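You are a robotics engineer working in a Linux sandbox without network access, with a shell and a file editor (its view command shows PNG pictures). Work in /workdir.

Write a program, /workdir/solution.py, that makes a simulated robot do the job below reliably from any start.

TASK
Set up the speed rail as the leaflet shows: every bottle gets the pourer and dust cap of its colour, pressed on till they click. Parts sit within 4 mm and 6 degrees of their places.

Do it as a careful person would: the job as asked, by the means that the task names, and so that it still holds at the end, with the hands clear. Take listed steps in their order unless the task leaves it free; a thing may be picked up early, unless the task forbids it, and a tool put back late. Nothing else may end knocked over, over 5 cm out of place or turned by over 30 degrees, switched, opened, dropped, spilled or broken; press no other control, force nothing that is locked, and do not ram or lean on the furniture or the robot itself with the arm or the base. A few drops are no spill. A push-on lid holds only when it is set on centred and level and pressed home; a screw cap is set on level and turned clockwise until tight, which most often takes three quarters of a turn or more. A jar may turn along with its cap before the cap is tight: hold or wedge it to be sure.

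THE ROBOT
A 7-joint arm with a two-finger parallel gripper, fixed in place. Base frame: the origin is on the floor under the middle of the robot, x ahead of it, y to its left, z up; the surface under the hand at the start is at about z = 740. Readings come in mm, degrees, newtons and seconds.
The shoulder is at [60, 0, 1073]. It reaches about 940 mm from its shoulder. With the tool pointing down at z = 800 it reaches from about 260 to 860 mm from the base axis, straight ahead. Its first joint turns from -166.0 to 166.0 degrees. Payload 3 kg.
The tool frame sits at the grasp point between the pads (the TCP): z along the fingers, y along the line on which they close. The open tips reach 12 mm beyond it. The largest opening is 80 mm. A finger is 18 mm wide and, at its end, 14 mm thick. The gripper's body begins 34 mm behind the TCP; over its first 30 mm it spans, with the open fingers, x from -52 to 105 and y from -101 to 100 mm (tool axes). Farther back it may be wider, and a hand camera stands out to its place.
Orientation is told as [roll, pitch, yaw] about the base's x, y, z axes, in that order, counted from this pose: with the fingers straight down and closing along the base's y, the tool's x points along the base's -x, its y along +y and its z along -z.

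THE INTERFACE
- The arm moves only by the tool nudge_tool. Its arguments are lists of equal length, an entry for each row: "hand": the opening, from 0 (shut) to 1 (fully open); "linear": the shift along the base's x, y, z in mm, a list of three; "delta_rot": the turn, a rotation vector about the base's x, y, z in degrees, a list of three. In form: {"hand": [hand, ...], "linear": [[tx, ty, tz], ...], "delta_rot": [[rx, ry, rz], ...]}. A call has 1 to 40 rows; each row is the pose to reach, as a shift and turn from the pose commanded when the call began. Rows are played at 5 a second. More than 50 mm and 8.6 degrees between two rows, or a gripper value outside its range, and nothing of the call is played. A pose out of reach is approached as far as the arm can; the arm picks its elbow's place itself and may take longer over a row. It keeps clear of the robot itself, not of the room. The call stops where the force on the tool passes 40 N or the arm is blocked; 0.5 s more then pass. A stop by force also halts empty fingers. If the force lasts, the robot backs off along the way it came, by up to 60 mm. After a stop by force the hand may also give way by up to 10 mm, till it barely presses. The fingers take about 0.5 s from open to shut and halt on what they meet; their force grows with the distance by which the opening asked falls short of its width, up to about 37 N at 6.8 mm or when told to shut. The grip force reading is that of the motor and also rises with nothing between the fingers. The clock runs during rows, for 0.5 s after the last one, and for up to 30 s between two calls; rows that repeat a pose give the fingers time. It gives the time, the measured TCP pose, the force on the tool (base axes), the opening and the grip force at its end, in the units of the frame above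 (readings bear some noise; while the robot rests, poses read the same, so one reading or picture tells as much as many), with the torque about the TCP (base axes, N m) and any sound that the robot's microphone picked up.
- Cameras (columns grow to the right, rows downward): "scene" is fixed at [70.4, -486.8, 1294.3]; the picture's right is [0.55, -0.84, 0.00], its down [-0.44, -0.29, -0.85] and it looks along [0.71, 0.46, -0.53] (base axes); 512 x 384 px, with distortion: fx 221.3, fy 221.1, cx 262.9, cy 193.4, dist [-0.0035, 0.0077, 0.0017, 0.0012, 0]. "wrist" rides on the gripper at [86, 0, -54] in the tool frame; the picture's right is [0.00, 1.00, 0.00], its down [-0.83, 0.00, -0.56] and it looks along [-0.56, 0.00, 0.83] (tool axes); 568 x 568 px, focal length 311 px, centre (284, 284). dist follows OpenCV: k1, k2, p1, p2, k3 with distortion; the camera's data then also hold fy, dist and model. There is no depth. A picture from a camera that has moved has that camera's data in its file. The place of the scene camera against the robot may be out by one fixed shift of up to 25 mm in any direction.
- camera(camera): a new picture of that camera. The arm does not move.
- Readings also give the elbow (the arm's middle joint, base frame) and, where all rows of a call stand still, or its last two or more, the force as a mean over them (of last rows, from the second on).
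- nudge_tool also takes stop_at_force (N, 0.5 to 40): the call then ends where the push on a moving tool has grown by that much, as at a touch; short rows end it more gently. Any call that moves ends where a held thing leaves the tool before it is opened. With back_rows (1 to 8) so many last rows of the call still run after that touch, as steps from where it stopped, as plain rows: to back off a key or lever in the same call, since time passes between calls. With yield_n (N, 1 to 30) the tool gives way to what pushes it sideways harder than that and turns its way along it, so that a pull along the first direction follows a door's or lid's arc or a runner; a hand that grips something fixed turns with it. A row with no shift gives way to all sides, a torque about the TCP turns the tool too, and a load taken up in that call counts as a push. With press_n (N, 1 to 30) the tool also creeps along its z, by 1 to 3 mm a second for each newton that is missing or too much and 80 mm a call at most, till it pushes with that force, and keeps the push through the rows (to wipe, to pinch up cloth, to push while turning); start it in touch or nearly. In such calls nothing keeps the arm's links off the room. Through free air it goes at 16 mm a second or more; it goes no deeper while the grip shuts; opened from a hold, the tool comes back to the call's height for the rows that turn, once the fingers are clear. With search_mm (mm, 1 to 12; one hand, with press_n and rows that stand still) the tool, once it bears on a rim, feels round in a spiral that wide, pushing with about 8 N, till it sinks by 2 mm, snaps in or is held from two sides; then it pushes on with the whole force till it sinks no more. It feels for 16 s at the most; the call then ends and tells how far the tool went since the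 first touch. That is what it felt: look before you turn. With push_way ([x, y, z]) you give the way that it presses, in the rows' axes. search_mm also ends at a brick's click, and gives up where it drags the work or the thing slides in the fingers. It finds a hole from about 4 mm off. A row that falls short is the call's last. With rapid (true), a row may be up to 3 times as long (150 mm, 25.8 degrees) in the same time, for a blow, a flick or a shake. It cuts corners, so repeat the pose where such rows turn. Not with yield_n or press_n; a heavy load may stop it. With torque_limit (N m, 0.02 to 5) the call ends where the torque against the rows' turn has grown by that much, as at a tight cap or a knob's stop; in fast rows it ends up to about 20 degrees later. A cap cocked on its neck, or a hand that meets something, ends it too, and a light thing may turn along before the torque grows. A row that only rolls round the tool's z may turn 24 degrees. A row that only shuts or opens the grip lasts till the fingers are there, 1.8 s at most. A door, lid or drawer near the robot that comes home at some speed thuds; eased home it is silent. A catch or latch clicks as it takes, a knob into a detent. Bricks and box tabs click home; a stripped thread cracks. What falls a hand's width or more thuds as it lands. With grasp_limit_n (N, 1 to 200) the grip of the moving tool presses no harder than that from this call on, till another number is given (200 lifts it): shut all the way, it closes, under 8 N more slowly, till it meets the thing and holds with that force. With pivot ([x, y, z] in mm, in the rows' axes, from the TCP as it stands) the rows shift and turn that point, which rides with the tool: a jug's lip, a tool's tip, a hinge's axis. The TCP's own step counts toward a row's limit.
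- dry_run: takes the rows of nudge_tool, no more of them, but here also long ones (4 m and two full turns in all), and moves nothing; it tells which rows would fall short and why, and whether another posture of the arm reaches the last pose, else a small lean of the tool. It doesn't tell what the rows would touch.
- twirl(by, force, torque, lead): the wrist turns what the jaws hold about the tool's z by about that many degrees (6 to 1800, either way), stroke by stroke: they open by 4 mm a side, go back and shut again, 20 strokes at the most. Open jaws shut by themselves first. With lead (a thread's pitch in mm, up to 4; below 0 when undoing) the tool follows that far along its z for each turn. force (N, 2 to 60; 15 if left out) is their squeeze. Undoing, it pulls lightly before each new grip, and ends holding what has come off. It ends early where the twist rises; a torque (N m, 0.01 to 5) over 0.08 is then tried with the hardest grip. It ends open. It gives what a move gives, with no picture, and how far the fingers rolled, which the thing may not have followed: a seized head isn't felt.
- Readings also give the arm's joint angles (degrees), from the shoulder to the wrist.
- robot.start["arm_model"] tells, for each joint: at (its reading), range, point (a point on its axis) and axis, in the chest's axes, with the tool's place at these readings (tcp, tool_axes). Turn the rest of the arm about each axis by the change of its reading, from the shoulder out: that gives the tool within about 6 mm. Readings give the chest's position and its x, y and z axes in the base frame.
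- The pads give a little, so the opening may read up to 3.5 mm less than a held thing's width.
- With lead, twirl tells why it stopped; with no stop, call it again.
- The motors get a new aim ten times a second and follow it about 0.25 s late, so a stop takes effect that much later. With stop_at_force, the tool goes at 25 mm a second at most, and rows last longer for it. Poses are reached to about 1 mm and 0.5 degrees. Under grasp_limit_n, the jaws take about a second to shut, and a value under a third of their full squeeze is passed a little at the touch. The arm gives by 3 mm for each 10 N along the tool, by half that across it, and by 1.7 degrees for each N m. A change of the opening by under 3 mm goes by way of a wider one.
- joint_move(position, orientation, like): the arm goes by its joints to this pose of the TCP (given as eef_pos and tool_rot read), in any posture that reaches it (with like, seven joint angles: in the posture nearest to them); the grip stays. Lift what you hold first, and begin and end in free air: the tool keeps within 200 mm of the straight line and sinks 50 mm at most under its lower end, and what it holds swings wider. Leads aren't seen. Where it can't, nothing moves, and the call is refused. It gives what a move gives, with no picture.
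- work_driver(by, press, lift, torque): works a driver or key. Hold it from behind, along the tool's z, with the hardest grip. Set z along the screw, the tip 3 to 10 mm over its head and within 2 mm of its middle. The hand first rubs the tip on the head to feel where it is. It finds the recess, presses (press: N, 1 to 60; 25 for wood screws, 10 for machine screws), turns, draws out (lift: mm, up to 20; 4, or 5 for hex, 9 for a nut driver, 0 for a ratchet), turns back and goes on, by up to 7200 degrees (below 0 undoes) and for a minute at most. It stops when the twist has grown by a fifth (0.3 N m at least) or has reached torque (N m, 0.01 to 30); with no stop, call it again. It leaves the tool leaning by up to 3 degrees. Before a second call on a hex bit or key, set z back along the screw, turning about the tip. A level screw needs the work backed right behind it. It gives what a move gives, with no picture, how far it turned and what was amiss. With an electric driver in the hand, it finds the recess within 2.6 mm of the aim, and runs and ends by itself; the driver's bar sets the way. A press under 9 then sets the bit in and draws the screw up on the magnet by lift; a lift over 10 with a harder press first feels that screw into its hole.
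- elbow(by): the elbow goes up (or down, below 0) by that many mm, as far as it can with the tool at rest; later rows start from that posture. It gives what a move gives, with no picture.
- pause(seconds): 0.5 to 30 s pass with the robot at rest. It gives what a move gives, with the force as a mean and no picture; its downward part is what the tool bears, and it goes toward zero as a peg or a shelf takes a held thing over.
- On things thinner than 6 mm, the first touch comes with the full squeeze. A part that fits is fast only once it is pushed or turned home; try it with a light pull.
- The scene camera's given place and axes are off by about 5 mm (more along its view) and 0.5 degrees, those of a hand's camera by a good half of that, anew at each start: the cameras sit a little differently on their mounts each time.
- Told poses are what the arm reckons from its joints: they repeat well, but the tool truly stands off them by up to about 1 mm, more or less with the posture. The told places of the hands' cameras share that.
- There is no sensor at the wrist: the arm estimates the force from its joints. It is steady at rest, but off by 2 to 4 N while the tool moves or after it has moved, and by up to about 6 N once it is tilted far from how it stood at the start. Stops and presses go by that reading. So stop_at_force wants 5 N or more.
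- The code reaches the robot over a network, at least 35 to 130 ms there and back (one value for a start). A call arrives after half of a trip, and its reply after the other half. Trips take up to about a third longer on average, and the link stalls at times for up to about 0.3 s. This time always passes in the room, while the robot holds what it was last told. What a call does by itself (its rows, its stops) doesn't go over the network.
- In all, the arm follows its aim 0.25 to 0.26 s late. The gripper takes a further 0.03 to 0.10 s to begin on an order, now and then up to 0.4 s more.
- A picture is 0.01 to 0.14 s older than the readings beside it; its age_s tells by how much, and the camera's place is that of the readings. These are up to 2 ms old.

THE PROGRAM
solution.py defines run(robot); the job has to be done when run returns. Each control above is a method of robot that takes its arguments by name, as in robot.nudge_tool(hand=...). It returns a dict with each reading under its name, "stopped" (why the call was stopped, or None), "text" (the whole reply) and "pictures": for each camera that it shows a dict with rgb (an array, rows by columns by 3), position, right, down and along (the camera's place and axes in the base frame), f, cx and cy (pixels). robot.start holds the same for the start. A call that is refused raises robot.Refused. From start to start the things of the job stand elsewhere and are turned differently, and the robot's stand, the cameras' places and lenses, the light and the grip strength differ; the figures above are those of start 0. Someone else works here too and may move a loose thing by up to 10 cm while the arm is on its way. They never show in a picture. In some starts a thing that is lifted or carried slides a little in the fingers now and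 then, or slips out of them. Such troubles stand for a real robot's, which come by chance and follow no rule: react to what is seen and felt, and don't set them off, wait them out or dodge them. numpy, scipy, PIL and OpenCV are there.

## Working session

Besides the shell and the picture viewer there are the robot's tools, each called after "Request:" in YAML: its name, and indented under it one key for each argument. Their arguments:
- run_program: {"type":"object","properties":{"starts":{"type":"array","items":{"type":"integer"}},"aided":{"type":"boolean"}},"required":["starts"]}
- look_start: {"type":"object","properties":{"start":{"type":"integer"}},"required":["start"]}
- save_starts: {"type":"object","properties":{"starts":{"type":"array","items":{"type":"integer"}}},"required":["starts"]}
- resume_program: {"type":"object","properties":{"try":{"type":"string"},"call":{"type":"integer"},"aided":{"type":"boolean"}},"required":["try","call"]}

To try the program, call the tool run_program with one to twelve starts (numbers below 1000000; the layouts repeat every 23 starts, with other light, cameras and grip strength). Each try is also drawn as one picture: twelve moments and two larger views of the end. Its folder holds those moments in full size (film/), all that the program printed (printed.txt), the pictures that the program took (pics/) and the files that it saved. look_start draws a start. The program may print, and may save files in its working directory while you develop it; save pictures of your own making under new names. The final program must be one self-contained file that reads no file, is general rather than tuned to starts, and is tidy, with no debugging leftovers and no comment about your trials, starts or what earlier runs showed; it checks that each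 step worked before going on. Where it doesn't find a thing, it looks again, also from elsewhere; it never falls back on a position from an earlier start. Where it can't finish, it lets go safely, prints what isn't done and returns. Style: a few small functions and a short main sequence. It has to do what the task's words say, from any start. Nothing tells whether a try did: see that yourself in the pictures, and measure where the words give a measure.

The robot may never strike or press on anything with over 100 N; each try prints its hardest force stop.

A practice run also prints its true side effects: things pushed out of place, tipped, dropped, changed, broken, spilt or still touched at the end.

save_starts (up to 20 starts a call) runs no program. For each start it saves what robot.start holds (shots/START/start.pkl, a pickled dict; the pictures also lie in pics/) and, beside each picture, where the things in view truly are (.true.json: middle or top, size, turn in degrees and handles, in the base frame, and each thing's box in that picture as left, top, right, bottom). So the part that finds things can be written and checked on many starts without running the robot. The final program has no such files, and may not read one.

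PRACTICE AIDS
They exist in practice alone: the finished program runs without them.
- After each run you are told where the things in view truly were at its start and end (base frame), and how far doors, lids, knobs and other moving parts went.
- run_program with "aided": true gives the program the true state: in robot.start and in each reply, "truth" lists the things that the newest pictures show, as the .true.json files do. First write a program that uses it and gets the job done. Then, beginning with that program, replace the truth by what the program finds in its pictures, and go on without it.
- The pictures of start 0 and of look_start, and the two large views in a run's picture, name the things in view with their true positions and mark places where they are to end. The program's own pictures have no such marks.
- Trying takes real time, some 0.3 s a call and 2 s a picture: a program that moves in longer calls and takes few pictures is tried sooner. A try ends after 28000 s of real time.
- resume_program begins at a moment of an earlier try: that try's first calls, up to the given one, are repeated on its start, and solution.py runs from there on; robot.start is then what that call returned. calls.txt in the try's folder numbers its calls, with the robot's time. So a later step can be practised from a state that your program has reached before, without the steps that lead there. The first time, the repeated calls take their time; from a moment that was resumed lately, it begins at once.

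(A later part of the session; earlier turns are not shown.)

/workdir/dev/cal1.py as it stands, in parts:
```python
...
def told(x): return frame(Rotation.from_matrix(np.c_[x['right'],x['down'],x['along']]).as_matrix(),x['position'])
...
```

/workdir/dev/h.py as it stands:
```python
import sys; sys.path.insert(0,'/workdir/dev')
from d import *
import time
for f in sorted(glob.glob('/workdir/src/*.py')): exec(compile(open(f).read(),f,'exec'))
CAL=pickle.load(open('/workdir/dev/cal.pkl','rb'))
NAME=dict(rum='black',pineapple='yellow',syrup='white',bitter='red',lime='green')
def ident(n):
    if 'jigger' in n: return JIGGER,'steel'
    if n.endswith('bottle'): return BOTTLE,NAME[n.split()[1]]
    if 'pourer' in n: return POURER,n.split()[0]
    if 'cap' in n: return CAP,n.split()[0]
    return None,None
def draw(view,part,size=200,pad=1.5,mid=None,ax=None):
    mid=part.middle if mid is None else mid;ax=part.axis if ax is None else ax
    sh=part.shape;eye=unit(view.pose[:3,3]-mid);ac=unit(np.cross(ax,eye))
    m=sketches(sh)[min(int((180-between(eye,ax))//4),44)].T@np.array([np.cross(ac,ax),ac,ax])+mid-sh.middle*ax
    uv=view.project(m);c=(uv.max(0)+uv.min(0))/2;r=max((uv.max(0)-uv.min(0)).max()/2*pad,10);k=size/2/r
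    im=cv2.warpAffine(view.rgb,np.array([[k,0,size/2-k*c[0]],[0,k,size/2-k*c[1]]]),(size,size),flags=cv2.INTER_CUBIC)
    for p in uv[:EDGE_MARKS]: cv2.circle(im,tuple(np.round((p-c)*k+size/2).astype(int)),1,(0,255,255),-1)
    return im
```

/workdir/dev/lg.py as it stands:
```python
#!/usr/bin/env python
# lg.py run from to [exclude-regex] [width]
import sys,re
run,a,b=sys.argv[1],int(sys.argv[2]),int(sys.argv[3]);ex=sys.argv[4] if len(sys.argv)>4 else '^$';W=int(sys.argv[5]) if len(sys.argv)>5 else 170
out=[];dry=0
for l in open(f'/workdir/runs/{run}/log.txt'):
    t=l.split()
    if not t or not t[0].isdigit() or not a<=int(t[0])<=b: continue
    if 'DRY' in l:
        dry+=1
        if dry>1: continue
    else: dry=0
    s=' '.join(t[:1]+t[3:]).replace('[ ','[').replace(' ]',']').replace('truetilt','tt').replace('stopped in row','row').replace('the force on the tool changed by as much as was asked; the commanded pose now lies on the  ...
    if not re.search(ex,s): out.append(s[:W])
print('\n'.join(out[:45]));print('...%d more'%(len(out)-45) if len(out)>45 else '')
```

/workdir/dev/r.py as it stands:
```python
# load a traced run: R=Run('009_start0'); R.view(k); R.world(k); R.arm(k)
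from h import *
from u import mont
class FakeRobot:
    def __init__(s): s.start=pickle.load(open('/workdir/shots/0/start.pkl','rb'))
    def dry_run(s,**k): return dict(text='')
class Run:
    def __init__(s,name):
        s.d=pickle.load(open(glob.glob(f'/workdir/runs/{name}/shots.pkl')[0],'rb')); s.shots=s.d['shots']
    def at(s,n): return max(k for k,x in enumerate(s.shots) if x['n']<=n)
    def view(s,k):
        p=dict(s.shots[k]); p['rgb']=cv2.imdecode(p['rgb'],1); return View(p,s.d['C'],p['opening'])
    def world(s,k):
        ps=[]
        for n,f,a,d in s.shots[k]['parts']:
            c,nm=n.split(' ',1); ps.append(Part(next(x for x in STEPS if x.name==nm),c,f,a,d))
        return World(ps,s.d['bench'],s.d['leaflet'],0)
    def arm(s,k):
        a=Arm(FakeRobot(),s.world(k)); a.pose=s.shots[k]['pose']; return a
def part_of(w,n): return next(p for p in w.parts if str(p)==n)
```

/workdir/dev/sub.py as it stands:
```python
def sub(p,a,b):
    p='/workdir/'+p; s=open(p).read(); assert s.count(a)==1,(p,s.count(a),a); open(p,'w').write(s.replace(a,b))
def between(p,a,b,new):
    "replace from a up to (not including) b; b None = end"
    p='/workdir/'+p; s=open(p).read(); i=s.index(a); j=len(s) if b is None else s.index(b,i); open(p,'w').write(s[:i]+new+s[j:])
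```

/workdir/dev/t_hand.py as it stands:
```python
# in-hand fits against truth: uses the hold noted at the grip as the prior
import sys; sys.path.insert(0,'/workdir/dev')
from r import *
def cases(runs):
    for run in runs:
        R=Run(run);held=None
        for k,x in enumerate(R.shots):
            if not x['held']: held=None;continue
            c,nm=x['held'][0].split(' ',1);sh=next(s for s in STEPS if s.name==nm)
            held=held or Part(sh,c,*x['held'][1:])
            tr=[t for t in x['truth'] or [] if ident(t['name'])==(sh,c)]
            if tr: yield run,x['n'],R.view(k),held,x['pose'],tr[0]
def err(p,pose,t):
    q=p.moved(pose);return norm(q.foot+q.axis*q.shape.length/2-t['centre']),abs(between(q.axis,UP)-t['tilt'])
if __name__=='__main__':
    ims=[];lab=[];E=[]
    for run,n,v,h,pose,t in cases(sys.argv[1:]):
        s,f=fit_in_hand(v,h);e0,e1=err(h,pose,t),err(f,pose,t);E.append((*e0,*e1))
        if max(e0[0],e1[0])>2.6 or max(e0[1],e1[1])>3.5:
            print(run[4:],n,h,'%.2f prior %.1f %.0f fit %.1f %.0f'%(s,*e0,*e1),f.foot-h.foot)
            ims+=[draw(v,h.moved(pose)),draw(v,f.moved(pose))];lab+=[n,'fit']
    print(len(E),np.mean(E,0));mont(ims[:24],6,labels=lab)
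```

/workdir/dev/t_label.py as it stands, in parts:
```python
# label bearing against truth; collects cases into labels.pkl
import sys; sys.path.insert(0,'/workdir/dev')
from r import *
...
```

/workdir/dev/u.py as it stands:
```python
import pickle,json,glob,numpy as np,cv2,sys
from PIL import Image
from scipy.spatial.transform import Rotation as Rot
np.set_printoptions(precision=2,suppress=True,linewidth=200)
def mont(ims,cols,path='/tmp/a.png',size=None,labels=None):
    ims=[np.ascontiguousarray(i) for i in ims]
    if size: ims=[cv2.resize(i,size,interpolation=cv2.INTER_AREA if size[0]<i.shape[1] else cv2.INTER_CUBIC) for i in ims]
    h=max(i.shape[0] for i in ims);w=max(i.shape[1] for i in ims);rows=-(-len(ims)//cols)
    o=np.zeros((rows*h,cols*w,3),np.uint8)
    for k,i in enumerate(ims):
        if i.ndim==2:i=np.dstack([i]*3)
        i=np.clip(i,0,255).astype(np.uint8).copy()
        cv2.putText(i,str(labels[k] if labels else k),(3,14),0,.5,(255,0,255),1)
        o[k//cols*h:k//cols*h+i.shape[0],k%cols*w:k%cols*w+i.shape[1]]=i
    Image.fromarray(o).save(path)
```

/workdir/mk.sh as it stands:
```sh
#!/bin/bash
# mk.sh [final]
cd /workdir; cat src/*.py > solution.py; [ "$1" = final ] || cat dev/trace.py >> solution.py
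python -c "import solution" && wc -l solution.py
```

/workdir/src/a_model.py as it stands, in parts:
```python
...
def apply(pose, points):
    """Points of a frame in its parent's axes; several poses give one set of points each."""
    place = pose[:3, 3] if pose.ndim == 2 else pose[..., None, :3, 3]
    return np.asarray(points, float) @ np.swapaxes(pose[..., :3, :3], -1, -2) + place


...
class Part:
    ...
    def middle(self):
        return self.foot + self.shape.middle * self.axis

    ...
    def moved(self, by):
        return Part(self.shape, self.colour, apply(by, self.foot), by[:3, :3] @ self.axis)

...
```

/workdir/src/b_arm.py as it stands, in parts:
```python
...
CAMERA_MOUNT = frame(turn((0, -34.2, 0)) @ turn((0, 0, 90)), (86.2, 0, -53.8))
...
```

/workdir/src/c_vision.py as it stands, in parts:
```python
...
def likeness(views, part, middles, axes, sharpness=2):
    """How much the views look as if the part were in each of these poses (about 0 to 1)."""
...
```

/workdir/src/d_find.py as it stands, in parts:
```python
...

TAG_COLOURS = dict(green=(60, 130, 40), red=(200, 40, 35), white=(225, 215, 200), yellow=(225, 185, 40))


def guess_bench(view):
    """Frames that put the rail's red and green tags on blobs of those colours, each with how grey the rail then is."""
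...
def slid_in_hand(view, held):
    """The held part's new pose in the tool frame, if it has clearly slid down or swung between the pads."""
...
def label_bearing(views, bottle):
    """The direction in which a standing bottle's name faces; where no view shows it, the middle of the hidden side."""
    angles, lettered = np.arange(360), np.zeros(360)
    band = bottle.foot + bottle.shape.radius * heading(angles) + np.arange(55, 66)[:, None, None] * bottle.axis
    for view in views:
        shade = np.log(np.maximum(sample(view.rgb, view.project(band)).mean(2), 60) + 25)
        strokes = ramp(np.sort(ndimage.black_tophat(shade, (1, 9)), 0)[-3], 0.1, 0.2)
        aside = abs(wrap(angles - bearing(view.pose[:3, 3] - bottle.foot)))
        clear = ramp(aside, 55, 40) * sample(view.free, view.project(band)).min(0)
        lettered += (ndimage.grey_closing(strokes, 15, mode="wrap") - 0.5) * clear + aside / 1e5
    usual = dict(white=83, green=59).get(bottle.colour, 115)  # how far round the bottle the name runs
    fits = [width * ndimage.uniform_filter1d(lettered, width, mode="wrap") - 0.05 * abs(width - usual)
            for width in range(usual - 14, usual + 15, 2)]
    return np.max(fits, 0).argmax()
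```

```bash
cd /workdir/dev; cat > /tmp/e.py <<'E'
import sys; sys.path.insert(0,'/workdir/dev')
from sub import *
between('src/d_find.py','    usual = dict(white=83',None,'''    usual, off_centre = NAME_ARCS[bottle.colour]
    fits = [width * ndimage.uniform_filter1d(lettered, width, mode="wrap") - 0.05 * abs(width - usual)
            for width in range(usual - 14, usual + 15, 2)]
    return np.max(fits, 0).argmax() - off_centre
''')
sub('src/d_find.py','''yellow=(225, 185, 40))
''','''yellow=(225, 185, 40))
# How far round each bottle its name runs, and how far off the middle of the label it is printed.
NAME_ARCS = dict(black=(115, 0), yellow=(115, -2), white=(83, 1), red=(115, 0), green=(59, -2))
''')
sub('src/d_find.py',"a standing bottle's name faces; where no view shows it,","a standing bottle's label faces; where no view shows it,")
E
python /tmp/e.py; cd ..; ./mk.sh; grep -H "left the tool" runs/01[0-6]*/log.txt | sed 's/.*runs.//; s/log.txt//; s/> nudge_tool//; s/the held thing left the tool//' | cut -c1-200
```

```text
1533 solution.py
010_start7/: 900  1268   96   {} STOP stopped in row 1: ; the commanded pose is now the measured one None F [-1.3, 1.5, -1.1] w 0.0 at [662.7, -139.0, 986.4] 
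013_start1/: 374   565   68     {} STOP stopped in row 6: ; the commanded pose is now the measured one None F [0.8, 2.8, -0.8] w 0.0 at [377.7, -258.1, 812.8] 
013_start1/: 485   738   82     {} STOP stopped in row 6: ; the commanded pose is now the measured one None F [0.8, 1.2, 0.9] w 0.0 at [638.0, 247.0, 928.8] 
013_start2/: 904  1628  425     {} STOP stopped in row 12: ; the commanded pose is now the measured one thud F [-2.7, -1.5, 0.3] w 0.0 at [361.1, 233.3, 1001.8] 
013_start3/: 321   458   81     {} STOP stopped in row 14: ; the commanded pose is now the measured one None F [-0.5, 1.5, -3.1] w 0.0 at [434.9, -348.3, 801.4] 
013_start5/: 767  1144  112   {} STOP stopped in row 1: ; the commanded pose is now the measured one None F [2.0, -0.9, 2.3] w 0.0 at [583.9, -75.7, 991.4] 
013_start5/: 862  1308  118     {} STOP stopped in row 16: ; the commanded pose is now the measured one thud F [1.5, -1.3, 0.7] w 0.0 at [598.0, 39.3, 1012.3] 
015_start8/: 403   778  435     {} STOP stopped in row 10: ; the commanded pose is now the measured one None F [-3.8, -0.5, -0.8] w 0.0 at [434.7, 189.7, 861.6] 
016_start12/: 775  1376   99     {} STOP stopped in row 10: ; the commanded pose is now the measured one None F [1.2, 2.9, 4.5] w 0.0 at [552.1, 187.0, 887.6] 
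016_start16/: 620   928  105     {} STOP stopped in row 10: ; the commanded pose is now the measured one None F [-0.3, 0.2, 0.7] w 0.0 at [290.4, 534.2, 824.3] 
```

Request:
run_program:
  starts: [2,5,8,13,19,22]
  aided: true

```text
start 2: the program ran to its end; ended at 1695 s after 1172 calls; force stops 0; side effects: none; picture: runs/017_start2/film.png
truly, at the start (base frame, mm): small rum bottle middle [780.0, -384.0, 766.0], turned 3.0 degrees; small pineapple bottle middle [597.0, 411.0, 822.0], turned -48.0 degrees; small syrup bottle middle [885.0, -197.0, 765.0], turned -88.0 degrees; small bitter bottle middle [451.0, 304.0, 812.0], turned -33.0 degrees; small lime bottle middle [639.0, 505.0, 812.0], turned 177.0 degrees; short jigger middle [762.0, -43.0, 791.0], turned -135.0 degrees; black pourer middle [766.0, 65.0, 780.0], turned -44.0 degrees; black dust cap middle [578.0, 106.0, 768.0], turned 56.0 degrees; yellow pourer middle [704.0, 441.0, 780.0], turned -109.0 degrees; yellow dust cap middle [688.0, -314.0, 758.0], turned 156.0 degrees; white pourer middle [461.0, 232.0, 770.0], turned 176.0 degrees; white dust cap middle [471.0, 93.0, 758.0], turned 60.0 degrees; red pourer middle [805.0, 357.0, 770.0], turned 140.0 degrees; red dust cap middle [474.0, -177.0, 749.0], turned 89.0 degrees; green pourer middle [683.0, 336.0, 780.0], turned -94.0 degrees; green dust cap middle [632.0, -219.0, 768.0], turned -43.0 degrees
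truly, at the end (base frame, mm): small rum bottle middle [664.0, 254.0, 830.0], turned -88.0 degrees; small pineapple bottle middle [664.0, 183.0, 830.0], turned -91.0 degrees; small syrup bottle middle [664.0, 110.0, 830.0], turned -90.0 degrees; small bitter bottle middle [664.0, 38.0, 830.0], turned -90.0 degrees; small lime bottle middle [665.0, -32.0, 830.0], turned -90.0 degrees; short jigger middle [665.0, -100.0, 799.0], turned 152.0 degrees; black pourer middle [664.0, 254.0, 912.0], turned -35.0 degrees; black dust cap middle [664.0, 254.0, 932.0], turned 74.0 degrees; yellow pourer middle [664.0, 183.0, 912.0], turned -96.0 degrees; yellow dust cap middle [664.0, 183.0, 932.0], turned -154.0 degrees; white pourer middle [664.0, 110.0, 912.0], turned -160.0 degrees; white dust cap middle [664.0, 110.0, 932.0], turned 90.0 degrees; red pourer middle [664.0, 38.0, 912.0], turned 24.0 degrees; red dust cap middle [664.0, 38.0, 932.0], turned -54.0 degrees; green pourer middle [665.0, -32.0, 912.0], turned 97.0 degrees; green dust cap middle [665.0, -32.0, 932.0], turned -8.0 degrees
Trying again: no free way for the arm.
Trying again: the white bottle slipped from the fingers.
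The speed rail is set up.

start 5: the program ran to its end; ended at 1335 s after 890 calls; force stops 0; side effects: none; picture: runs/017_start5/film.png
truly, at the start (base frame, mm): small rum bottle middle [700.0, -391.0, 766.0], turned -176.0 degrees; small pineapple bottle middle [751.0, 244.0, 822.0], turned 83.0 degrees; small syrup bottle middle [496.0, -253.0, 822.0], turned 104.0 degrees; small bitter bottle middle [568.0, 438.0, 822.0], turned -155.0 degrees; small lime bottle middle [737.0, 547.0, 766.0], turned -180.0 degrees; short jigger middle [648.0, -181.0, 791.0], turned 38.0 degrees; black pourer middle [480.0, 304.0, 770.0], turned -75.0 degrees; black dust cap middle [476.0, -77.0, 758.0], turned -109.0 degrees; yellow pourer middle [831.0, 339.0, 770.0], turned 102.0 degrees; yellow dust cap middle [555.0, -16.0, 768.0], turned 93.0 degrees; white pourer middle [579.0, 48.0, 780.0], turned 92.0 degrees; white dust cap middle [586.0, 223.0, 768.0], turned -55.0 degrees; red pourer middle [804.0, 399.0, 770.0], turned -168.0 degrees; red dust cap middle [798.0, -59.0, 759.0], turned -88.0 degrees; green pourer middle [457.0, 155.0, 770.0], turned 177.0 degrees; green dust cap middle [740.0, 98.0, 768.0], turned -19.0 degrees
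truly, at the end (base frame, mm): small rum bottle middle [663.0, 255.0, 830.0], turned -88.0 degrees; small pineapple bottle middle [664.0, 183.0, 830.0], turned -90.0 degrees; small syrup bottle middle [665.0, 111.0, 830.0], turned -89.0 degrees; small bitter bottle middle [664.0, 38.0, 830.0], turned -88.0 degrees; small lime bottle middle [663.0, -32.0, 830.0], turned -89.0 degrees; short jigger middle [664.0, -98.0, 799.0], turned 23.0 degrees; black pourer middle [663.0, 255.0, 912.0], turned -71.0 degrees; black dust cap middle [663.0, 255.0, 932.0], turned -90.0 degrees; yellow pourer middle [664.0, 183.0, 912.0], turned -10.0 degrees; yellow dust cap middle [664.0, 183.0, 932.0], turned 124.0 degrees; white pourer middle [665.0, 111.0, 912.0], turned 145.0 degrees; white dust cap middle [665.0, 111.0, 932.0], turned -32.0 degrees; red pourer middle [664.0, 38.0, 912.0], turned -46.0 degrees; red dust cap middle [664.0, 38.0, 932.0], turned 45.0 degrees; green pourer middle [663.0, -32.0, 912.0], turned 105.0 degrees; green dust cap middle [663.0, -32.0, 932.0], turned -39.0 degrees
The speed rail is set up.

start 8: the program ran to its end; ended at 1490 s after 1001 calls; force stops 0; side effects: none; picture: runs/017_start8/film.png
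truly, at the start (base frame, mm): small rum bottle middle [660.0, -256.0, 822.0], turned 41.0 degrees; small pineapple bottle middle [691.0, 569.0, 766.0], turned -2.0 degrees; small syrup bottle middle [535.0, -255.0, 822.0], turned 74.0 degrees; small bitter bottle middle [781.0, 434.0, 822.0], turned -119.0 degrees; small lime bottle middle [697.0, 355.0, 822.0], turned -53.0 degrees; short jigger middle [743.0, 15.0, 791.0], turned -162.0 degrees; black pourer middle [629.0, 387.0, 780.0], turned 16.0 degrees; black dust cap middle [579.0, -163.0, 768.0], turned 111.0 degrees; yellow pourer middle [480.0, 373.0, 770.0], turned 50.0 degrees; yellow dust cap middle [746.0, -341.0, 758.0], turned 46.0 degrees; white pourer middle [478.0, 293.0, 770.0], turned -110.0 degrees; white dust cap middle [777.0, 173.0, 768.0], turned 142.0 degrees; red pourer middle [587.0, 117.0, 767.0], turned 74.0 degrees; red dust cap middle [706.0, -341.0, 758.0], turned 41.0 degrees; green pourer middle [616.0, 490.0, 770.0], turned -126.0 degrees; green dust cap middle [448.0, 4.0, 758.0], turned -54.0 degrees
truly, at the end (base frame, mm): small rum bottle middle [663.0, 256.0, 830.0], turned -88.0 degrees; small pineapple bottle middle [663.0, 184.0, 830.0], turned -91.0 degrees; small syrup bottle middle [664.0, 113.0, 830.0], turned -89.0 degrees; small bitter bottle middle [665.0, 40.0, 830.0], turned -89.0 degrees; small lime bottle middle [665.0, -33.0, 830.0], turned -90.0 degrees; short jigger middle [663.0, -100.0, 799.0], turned 92.0 degrees; black pourer middle [663.0, 256.0, 912.0], turned -17.0 degrees; black dust cap middle [663.0, 256.0, 932.0], turned 134.0 degrees; yellow pourer middle [663.0, 184.0, 912.0], turned 2.0 degrees; yellow dust cap middle [663.0, 184.0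, 932.0], turned 98.0 degrees; white pourer middle [664.0, 113.0, 912.0], turned -67.0 degrees; white dust cap middle [664.0, 113.0, 932.0], turned 137.0 degrees; red pourer middle [665.0, 40.0, 912.0], turned 120.0 degrees; red dust cap middle [665.0, 40.0, 932.0], turned 76.0 degrees; green pourer middle [665.0, -33.0, 912.0], turned 154.0 degrees; green dust cap middle [665.0, -33.0, 932.0], turned -57.0 degrees
Trying again: the yellow bottle slipped from the fingers.
Trying again: the yellow bottle slipped from the fingers.
Trying again: the yellow pourer slipped from the fingers.
The speed rail is set up.

start 13: the program ran to its end; ended at 1686 s after 1218 calls; force stops 0; side effects: none; picture: runs/017_start13/film.png
truly, at the start (base frame, mm): small rum bottle middle [874.0, -391.0, 765.0], turned -85.0 degrees; small pineapple bottle middle [397.0, 267.0, 765.0], turned 90.0 degrees; small syrup bottle middle [660.0, -300.0, 822.0], turned -69.0 degrees; small bitter bottle middle [765.0, 464.0, 765.0], turned 176.0 degrees; small lime bottle middle [738.0, 288.0, 822.0], turned -99.0 degrees; short jigger middle [732.0, -323.0, 791.0], turned -94.0 degrees; black pourer middle [558.0, 322.0, 780.0], turned -171.0 degrees; black dust cap middle [505.0, -328.0, 768.0], turned 83.0 degrees; yellow pourer middle [740.0, 10.0, 780.0], turned 10.0 degrees; yellow dust cap middle [686.0, -429.0, 758.0], turned -22.0 degrees; white pourer middle [773.0, -186.0, 780.0], turned 86.0 degrees; white dust cap middle [459.0, -347.0, 758.0], turned -89.0 degrees; red pourer middle [579.0, 113.0, 780.0], turned 111.0 degrees; red dust cap middle [825.0, -331.0, 749.0], turned -81.0 degrees; green pourer middle [674.0, 408.0, 770.0], turned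 74.0 degrees; green dust cap middle [729.0, -96.0, 768.0], turned 137.0 degrees
truly, at the end (base frame, mm): small rum bottle middle [664.0, 154.0, 830.0], turned -92.0 degrees; small pineapple bottle middle [664.0, 83.0, 830.0], turned -91.0 degrees; small syrup bottle middle [664.0, 11.0, 830.0], turned -88.0 degrees; small bitter bottle middle [562.0, -61.0, 787.0], turned 53.0 degrees; small lime bottle middle [664.0, -133.0, 830.0], turned -89.0 degrees; short jigger middle [664.0, -200.0, 799.0], turned -24.0 degrees; black pourer middle [664.0, 154.0, 912.0], turned 176.0 degrees; black dust cap middle [664.0, 154.0, 932.0], turned 90.0 degrees; yellow pourer middle [664.0, 83.0, 912.0], turned 52.0 degrees; yellow dust cap middle [664.0, 83.0, 932.0], turned 57.0 degrees; white pourer middle [664.0, 11.0, 912.0], turned 0.0 degrees; white dust cap middle [664.0, 11.0, 932.0], turned -70.0 degrees; red pourer middle [579.0, 113.0, 780.0], turned 111.0 degrees; red dust cap middle [330.0, -347.0, 749.0], turned 130.0 degrees; green pourer middle [664.0, -133.0, 912.0], turned 31.0 degrees; green dust cap middle [664.0, -133.0, 932.0], turned 134.0 degrees
Trying again: no free way for the arm.
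Trying again: no free way for the arm.
Not done: red bottle, red pourer, red dust cap.

start 19: the program ran to its end; ended at 1586 s after 1034 calls; force stops 0; side effects: none; picture: runs/017_start19/film.png
truly, at the start (base frame, mm): small rum bottle middle [841.0, 123.0, 766.0], turned -136.0 degrees; small pineapple bottle middle [267.0, 450.0, 812.0], turned -64.0 degrees; small syrup bottle middle [570.0, 286.0, 822.0], turned 78.0 degrees; small bitter bottle middle [173.0, 548.0, 812.0], turned -159.0 degrees; small lime bottle middle [265.0, 688.0, 822.0], turned 120.0 degrees; short jigger middle [837.0, 423.0, 760.0], turned -45.0 degrees; black pourer middle [352.0, 379.0, 755.0], turned -40.0 degrees; black dust cap middle [703.0, 253.0, 768.0], turned 7.0 degrees; yellow pourer middle [199.0, 648.0, 780.0], turned 148.0 degrees; yellow dust cap middle [733.0, 217.0, 768.0], turned 50.0 degrees; white pourer middle [540.0, 571.0, 780.0], turned -111.0 degrees; white dust cap middle [406.0, 308.0, 758.0], turned -9.0 degrees; red pourer middle [450.0, 693.0, 780.0], turned 51.0 degrees; red dust cap middle [477.0, 245.0, 758.0], turned 149.0 degrees; green pourer middle [448.0, 428.0, 780.0], turned -121.0 degrees; green dust cap middle [651.0, 470.0, 768.0], turned -114.0 degrees
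truly, at the end (base frame, mm): small rum bottle middle [394.0, 614.0, 830.0], turned -45.0 degrees; small pineapple bottle middle [446.0, 563.0, 830.0], turned -45.0 degrees; small syrup bottle middle [496.0, 513.0, 830.0], turned -43.0 degrees; small bitter bottle middle [548.0, 461.0, 830.0], turned -44.0 degrees; small lime bottle middle [599.0, 410.0, 830.0], turned -43.0 degrees; short jigger middle [840.0, 422.0, 760.0], turned -42.0 degrees; black pourer middle [394.0, 614.0, 912.0], turned 106.0 degrees; black dust cap middle [394.0, 614.0, 932.0], turned 83.0 degrees; yellow pourer middle [446.0, 563.0, 912.0], turned 157.0 degrees; yellow dust cap middle [446.0, 563.0, 932.0], turned 86.0 degrees; white pourer middle [496.0, 513.0, 912.0], turned -86.0 degrees; white dust cap middle [496.0, 513.0, 932.0], turned 8.0 degrees; red pourer middle [548.0, 461.0, 912.0], turned -6.0 degrees; red dust cap middle [548.0, 461.0, 932.0], turned 149.0 degrees; green pourer middle [599.0, 410.0, 912.0], turned -149.0 degrees; green dust cap middle [599.0, 410.0, 932.0], turned -136.0 degrees
Trying again: the steel jigger slipped from the fingers.
Not done: steel jigger.

start 22: the program ran to its end; ended at 1222 s after 823 calls; force stops 0; side effects: none; picture: runs/017_start22/film.png
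truly, at the start (base frame, mm): small rum bottle middle [722.0, -542.0, 812.0], turned -34.0 degrees; small pineapple bottle middle [624.0, 199.0, 822.0], turned -23.0 degrees; small syrup bottle middle [636.0, -496.0, 822.0], turned -33.0 degrees; small bitter bottle middle [740.0, 255.0, 822.0], turned -24.0 degrees; small lime bottle middle [885.0, 124.0, 765.0], turned -93.0 degrees; short jigger middle [755.0, -264.0, 791.0], turned -126.0 degrees; black pourer middle [471.0, -122.0, 770.0], turned 139.0 degrees; black dust cap middle [795.0, -391.0, 758.0], turned -68.0 degrees; yellow pourer middle [494.0, 43.0, 780.0], turned 122.0 degrees; yellow dust cap middle [552.0, -472.0, 768.0], turned -35.0 degrees; white pourer middle [476.0, -296.0, 770.0], turned -36.0 degrees; white dust cap middle [501.0, -218.0, 768.0], turned -87.0 degrees; red pourer middle [763.0, -9.0, 780.0], turned -15.0 degrees; red dust cap middle [525.0, -355.0, 768.0], turned 39.0 degrees; green pourer middle [750.0, -101.0, 780.0], turned 159.0 degrees; green dust cap middle [565.0, 22.0, 768.0], turned -7.0 degrees
truly, at the end (base frame, mm): small rum bottle middle [665.0, 54.0, 830.0], turned -89.0 degrees; small pineapple bottle middle [665.0, -16.0, 830.0], turned -89.0 degrees; small syrup bottle middle [664.0, -88.0, 830.0], turned -89.0 degrees; small bitter bottle middle [664.0, -161.0, 830.0], turned -88.0 degrees; small lime bottle middle [664.0, -232.0, 830.0], turned -93.0 degrees; short jigger middle [664.0, -299.0, 799.0], turned 166.0 degrees; black pourer middle [665.0, 54.0, 912.0], turned 162.0 degrees; black dust cap middle [665.0, 54.0, 932.0], turned -73.0 degrees; yellow pourer middle [665.0, -16.0, 912.0], turned 73.0 degrees; yellow dust cap middle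 [665.0, -16.0, 932.0], turned 6.0 degrees; white pourer middle [664.0, -88.0, 912.0], turned -32.0 degrees; white dust cap middle [664.0, -88.0, 932.0], turned -78.0 degrees; red pourer middle [664.0, -161.0, 912.0], turned -18.0 degrees; red dust cap middle [664.0, -161.0, 932.0], turned 113.0 degrees; green pourer middle [664.0, -232.0, 912.0], turned 81.0 degrees; green dust cap middle [664.0, -232.0, 932.0], turned -37.0 degrees
The speed rail is set up.
```

```bash
cd /workdir; grep -n "red bottle\|EXC" runs/017_start13/log.txt | cut -c1-170 | head -14; echo; grep "jigger" runs/017_start19/log.txt | cut -c1-170 | head -8
```

```text
33: 206   269   41  measure = red bottle True 0.70 [ 98.6 412.4 765.8] tilt 90.8 ERR [-1.2  0.7 -0.3] truetilt 91 yaw 176.0
101: 466   701   95  carry_out red bottle -> [-371.3  308.8  766. ] tilt 90.0 h60 sl-100 off0.0 cost 10+31+9 lean 18 op 68
107: 490   740   96   measure = red bottle True 0.67 [-375.7  314.2  766.2] tilt 91.0 ERR [-0.1  0.2 -0.1] truetilt 91 yaw 136.0
108: 490   740   96  carry_out red bottle -> SEAT h74 sl70 off0.0 cost 8+20+38 lean 21 op 68
116: 518   810   97   check_seat = red bottle False 0.01 [ -2.2 -42.7 779.2] tilt 0.2 ERR [97.5 -4.8 64.7] truetilt 110 yaw 11.0
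118: 527   818   98   measure = red bottle False 0.26 [ -2.2 -42.7 779.2] tilt 0.2 ERR [97.5 -4.8 64.7] truetilt 110 yaw 11.0
119: 527   818   98   search ['red bottle']
120: 548   840  100    measure = red bottle True 0.65 [-37.6 -62.8 810. ] tilt 109.0 ERR [-1.9 -0.1 -0.5] truetilt 110 yaw 11.0
121: 548   840  104  carry_out red bottle -> [-313.6  388.6  766. ] tilt 90.0 h60 sl100 off0.0 cost 10+6+7 lean 9 op 68
127: 573   879  105   measure = red bottle True 0.71 [-310.9  388.2  766.6] tilt 90.8 ERR [-1.1 -1.2 -0.4] truetilt 90 yaw -162.0
128: 573   879  106  carry_out red bottle -> SEAT h74 sl70 off0.0 cost 8+17+38 lean 21 op 68
136: 600   940  107   check_seat = red bottle False 0.13 [  8.8 -39.8 786. ] tilt 0.4 ERR [97.5 -7.4 68.5] truetilt 112 yaw 34.0
138: 609   948  107   measure = red bottle False 0.32 [  8.8 -39.8 786. ] tilt 0.4 ERR [97.5 -7.4 68.5] truetilt 112 yaw 34.0
139: 609   948  107   search ['red bottle']

 115   174   35  measure = steel jigger True 0.66 [ 140.2 -272.7  758.1] tilt 87.9 ERR [ 0.3 -0.8 -0.5] truetilt 88 yaw -45.0
 862  1317   89  carry_out steel jigger -> [-278.5 -221.3  758.8] tilt 89.0 h35 sl120 off5.5 cost 48+76+12 lean 33 op 48
 870  1340   89    EXC carry Trouble('the steel jigger slipped from the fingers')
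 872  1345   89  search ['steel jigger']
 904  1395   92   measure = steel jigger True 0.68 [ 141.9 -277.6  757.1] tilt 87.3 ERR [ 0.6 -0.7 -0.9] truetilt 88 yaw -42.0
 904  1395   94  plan_seating = NO PLAN steel jigger
 922  1420   96  measure = steel jigger True 0.67 [ 141.9 -277.6  757.3] tilt 87.4 ERR [ 0.5 -0.7 -0.9] truetilt 88 yaw -42.0
 922  1420   98  plan_seating = NO PLAN steel jigger
```

```bash
cd /workdir; dev/lg.py 017_start13 490 720 "measure|search|find_parts" 190; grep -n -B8 "no free way" runs/017_start2/log.txt | grep -v DRY | cut -c1-170;  grep -n -B1 "no free way" runs/017_start{2,13}/log.txt | cut -c1-200; dev/lg.py 017_start19 862 872
```

```text
490 carry_out red bottle -> SEAT h74 sl70 off0.0 cost 8+20+38 lean 21 op 68
494 confirm = True 0.54 [-0.5 0.1 0.]
496 take = w 51.0 of 52.0 F 23.7 q [22 30 27 131 -17 44 -162]
498 slid_in_hand = prior 91.0 ERR [-0.1 -0.8 -0.1] tt 91 yaw 136.0 SLID [26.4 -0.5 35.] swing 31.2 | fit 59.8 ERR [1.2 1.2 -4.5] tt 91 yaw 136.0
503 slid_in_hand = prior 0.0 ERR [-4.6 0.9 -0.5] tt 31 yaw -157.0
504 lower = 22.5 F [1.2, -2.6, -2.9]
506 lower = 21.2 F [1.5, -1.7, -3.2]
518 check_seat = red bottle False 0.01 [-2.2 -42.7 779.2] tilt 0.2 ERR [97.5 -4.8 64.7] tt 110 yaw 11.0
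518 label_bearing = 355
548 carry_out red bottle -> [-313.6 388.6 766.] tilt 90.0 h60 sl100 off0.0 cost 10+6+7 lean 9 op 68
552 confirm = True 0.50 [-0.2 0.6 0.]
554 take = w 51.1 of 52.0 F 24.2 q [-20 25 9 138 -29 10 38]
556 slid_in_hand = prior 109.0 ERR [-0.9 0.9 0.5] tt 110 yaw 11.0
560 slid_in_hand = prior 90.0 ERR [-0.1 0.4 0.] tt 91 yaw -166.0
561 lower = 0.5 F [0.4, -0.9, -1.7]
573 carry_out red bottle -> SEAT h74 sl70 off0.0 cost 8+17+38 lean 21 op 68
577 confirm = True 0.52 [0.4 0.6 0.]
579 take = w 51.2 of 52.0 F 24.2 q [-21 39 43 147 -52 6 -41]
581 slid_in_hand = prior 90.8 ERR [-0.1 -1.2 -0.4] tt 90 yaw -161.0 SLID [24.6 0.4 34.2] swing 30.5 | fit 60.3 ERR [-0. -2.7 -4.2] tt 90 yaw -161.0
585 slid_in_hand = prior 0.0 ERR [-4.6 0.9 3.5] tt 26 yaw 153.0
586 lower = 27.3 F [0.7, -1.7, -3.4]
588 lower = 28.0 F [0.0, 0.5, -1.3]
600 check_seat = red bottle False 0.13 [8.8 -39.8 786.] tilt 0.4 ERR [97.5 -7.4 68.5] tt 112 yaw 34.0
600 label_bearing = 356
630 carry_out red bottle -> [-313.6 388.6 766.] tilt 90.0 h60 sl100 off0.0 cost 10+8+7 lean 12 op 68
633 > joint_move {} None F [-0.1, 0.3, -0.6] w 80.0 at [488.8, 27.3, 1150.5]
637 confirm = True 0.57 [-0.2 -0.6 0.]
639 take = w 51.5 of 52.0 F 24.7 q [-1 25 -5 139 -3 4 13]
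641 slid_in_hand = prior 112.0 ERR [-1.3 1.2 -1.1] tt 112 yaw 34.0
645 slid_in_hand = prior 90.0 ERR [-0.1 0.4 0.] tt 90 yaw -161.0
646 lower = -0.2 F [0.9, -0.6, -3.6]
658 carry_out red bottle -> SEAT h74 sl70 off0.0 cost 8+16+38 lean 20 op 68
662 confirm = True 0.52 [0.1 0.8 0.]
664 take = w 51.2 of 52.0 F 24.9 q [-8 30 42 152 6 1 -86]
666 slid_in_hand = prior 90.1 ERR [0.7 -1.4 0.8] tt 90 yaw -161.0 SLID [24.7 0.3 33.4] swing 30.4 | fit 59.7 ERR [1.1 -3.2 -2.3] tt 90 yaw -161.0
670 slid_in_hand = prior 0.0 ERR [-4.6 0.9 1.5] tt 30 yaw 152.0
671 lower = 25.4 F [2.6, -3.1, -3.7]
673 lower = 27.0 F [-0.4, -1.7, -2.0]
679 > joint_move {} None F [0.4, -0.6, -0.4] w 80.0 at [487.4, -41.2, 1149.8]
688 check_seat = red bottle False 0.01 [8.4 -43.2 785.] tilt 0.4 ERR [105.8 -2.7 70.5] tt 110 yaw 53.0
688 label_bearing = 355
718 carry_out red bottle -> SEAT h74 sl70 off0.0 cost 8+44+38 lean 39 op 68
719 DRY row 25: joint 7 at its end (1 is at the shoulder); short by 5.0 mm and [-6. 13. 10. 121. -3. 47. 12.]

148: 478   653   70   EXC carry_out Trouble('no free way for the arm')
runs/017_start2/log.txt-147- 478   653   70   DRY row 25: joint 2, 7 at its end (1 is at the shoulder); short by 1.0 mm  [ 35. -20.  -1. 127.  -0.  78.   0.]
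runs/017_start2/log.txt:148: 478   653   70   EXC carry_out Trouble('no free way for the arm')
--
runs/017_start13/log.txt-213- 770  1120  121   DRY row 25: joint 2, 7 at its end (1 is at the shoulder); short by 3.0 mm  [  3. -20.   0. 127.   0.  78.   0.]
runs/017_start13/log.txt:214: 770  1120  121   EXC carry_out Trouble('no free way for the arm')
--
runs/017_start13/log.txt-270- 859  1170  126   DRY row 23: joint 2, 7 at its end (1 is at the shoulder); short by 5.0 mm  [ 21. -20.  -1. 127.  -0.  78.   0.]
runs/017_start13/log.txt:271: 859  1170  126   EXC carry_out Trouble('no free way for the arm')
862 check_seat = green dust cap True 0.65 [3.4 -112.4 914.] tilt 0.0 ERR [-1.3 -1.5 -0.5] tt 0 yaw -138.0
862 carry_out steel jigger -> [-278.5 -221.3 758.8] tilt 89.0 h35 sl120 off5.5 cost 48+76+12 lean 33 op 48
867 confirm = True 0.66 [0. 1.1 0.]
869 take = w 20.5 of 24.9 F 22.8 q [14 86 33 39 -44 28 -185]
870 > nudge_tool {} STOP row 5: the held thing left the tool; the commanded pose is now the measured one None F [0.1, -0.5, 0.7] w 0.0 at [829.7, 417.3, 786.8]
870 EXC carry Trouble('the steel jigger slipped from the fingers')
872 > pause {'seconds': 3} None F [-0.4, -0.7, 0.1] w 0.0 at [829.7, 417.2, 831.3]
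872 search ['steel jigger']
```

```bash
cd /workdir/dev; grep -H SLID ../runs/01[5-7]*/log.txt | sed 's/.*runs.//; s/log.txt//; s/  */ /g' | cut -c1-200; cat > /tmp/t.py <<'E'
import sys; sys.path.insert(0,'/workdir/dev')
from t_hand import cases, err
from r import *
ims=[]
for run,n,v,h,pose,t in cases(['017_start13']):
    if n in (498,503,581):
        f=slid_in_hand(v,h);tool=v.told@inv(CAMERA_MOUNT)
        L=lambda p:likeness([v],p,apply(tool,p.middle[None]),p.axis[None]@tool[:3,:3].T)[0]
        print(n,L(h),f and L(f));ims+=[draw(v,h.moved(pose),330,1.2),draw(v,(f or h).moved(pose),330,1.2)]
cv2.imwrite('/tmp/a.png',np.vstack([np.hstack(ims[::2]),np.hstack(ims[1::2])])[...,::-1])
E
python /tmp/t.py
```

```text
015_start8/: 722 1307 575 slid_in_hand = prior 0.0 ERR [-2.2 -1.6 6. ] truetilt 3 yaw 113.0 SLID [ 0.8 -0. 4.6] swing -2.8 | fit 2.8 ERR [-2. -1.5 1.6] truetilt 3 yaw 113.0
017_start13/: 498 756 97 slid_in_hand = prior 91.0 ERR [-0.1 -0.8 -0.1] truetilt 91 yaw 136.0 SLID [26.4 -0.5 35. ] swing 31.2 | fit 59.8 ERR [ 1.2 1.2 -4.5] truetilt 91 yaw 136.0
017_start13/: 581 892 106 slid_in_hand = prior 90.8 ERR [-0.1 -1.2 -0.4] truetilt 90 yaw -161.0 SLID [24.6 0.4 34.2] swing 30.5 | fit 60.3 ERR [-0. -2.7 -4.2] truetilt 90 yaw -161.0
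017_start13/: 666 1031 115 slid_in_hand = prior 90.1 ERR [ 0.7 -1.4 0.8] truetilt 90 yaw -161.0 SLID [24.7 0.3 33.4] swing 30.4 | fit 59.7 ERR [ 1.1 -3.2 -2.3] truetilt 90 yaw -161.0
017_start2/: 312 463 58 slid_in_hand = prior 90.0 ERR [-0.2 -0.2 5. ] truetilt 88 yaw 166.0 SLID [-1.5 0.5 -5.4] swing 7.4 | fit 97.4 ERR [-0.7 -0.2 1.3] truetilt 88 yaw 166.0
017_start2/: 603 813 81 slid_in_hand = prior 0.0 ERR [ 0.6 -1. 4.5] truetilt 1 yaw 53.0 SLID [ 5.6 -0.2 -0.2] swing 1.9 | fit 1.9 ERR [ 1.2 -1.1 -0.2] truetilt 1 yaw 53.0
017_start2/: 993 1440 97 slid_in_hand = prior 0.0 ERR [0.1 2.4 2.5] truetilt 3 yaw -46.0 SLID [1. 0.1 1.9] swing -2.6 | fit 2.6 ERR [-0. 2.4 0.5] truetilt 3 yaw -46.0
017_start2/:1152 1662 106 slid_in_hand = prior 0.0 ERR [ 0.5 -1.8 2.5] truetilt 1 yaw -134.0 SLID [-0.3 1.4 2.7] swing -0.2 | fit 0.2 ERR [-0.4 -0.7 -0.2] truetilt 1 yaw -134.0
017_start22/: 273 388 50 slid_in_hand = prior 90.0 ERR [-0.4 0.6 2. ] truetilt 90 yaw 0.0 SLID [ 0.7 -0.3 1.2] swing 4.6 | fit 94.6 ERR [-0.1 0.1 -5.2] truetilt 90 yaw 0.0
017_start22/: 525 775 60 slid_in_hand = prior 0.0 ERR [ 0.5 -0.6 0. ] truetilt 1 yaw 139.0 SLID [ 0.4 0.5 -6.7] swing 0.0 | fit 0.0 ERR [ 0.3 -0. 6.7] truetilt 1 yaw 139.0
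017_start8/: 403 585 70 slid_in_hand = prior 90.0 ERR [0.4 0.4 6. ] truetilt 88 yaw -133.0 SLID [ 0.2 -0.2 0.5] swing 10.4 | fit 100.4 ERR [-0.7 1.1 -7.7] truetilt 88 yaw -133.0
017_start8/: 475 687 75 slid_in_hand = prior 0.0 ERR [ 1.4 -1.2 2.5] truetilt 4 yaw 35.0 SLID [-3.2 -0.3 8.1] swing -5.5 | fit 5.5 ERR [0.2 0.2 0.9] truetilt 4 yaw 35.0
498 0.11870611913880091 0.5138630963322846
503 0.3336805427531145 0.6551886561778208
581 0.05002020853431099 0.5299035862343549
```

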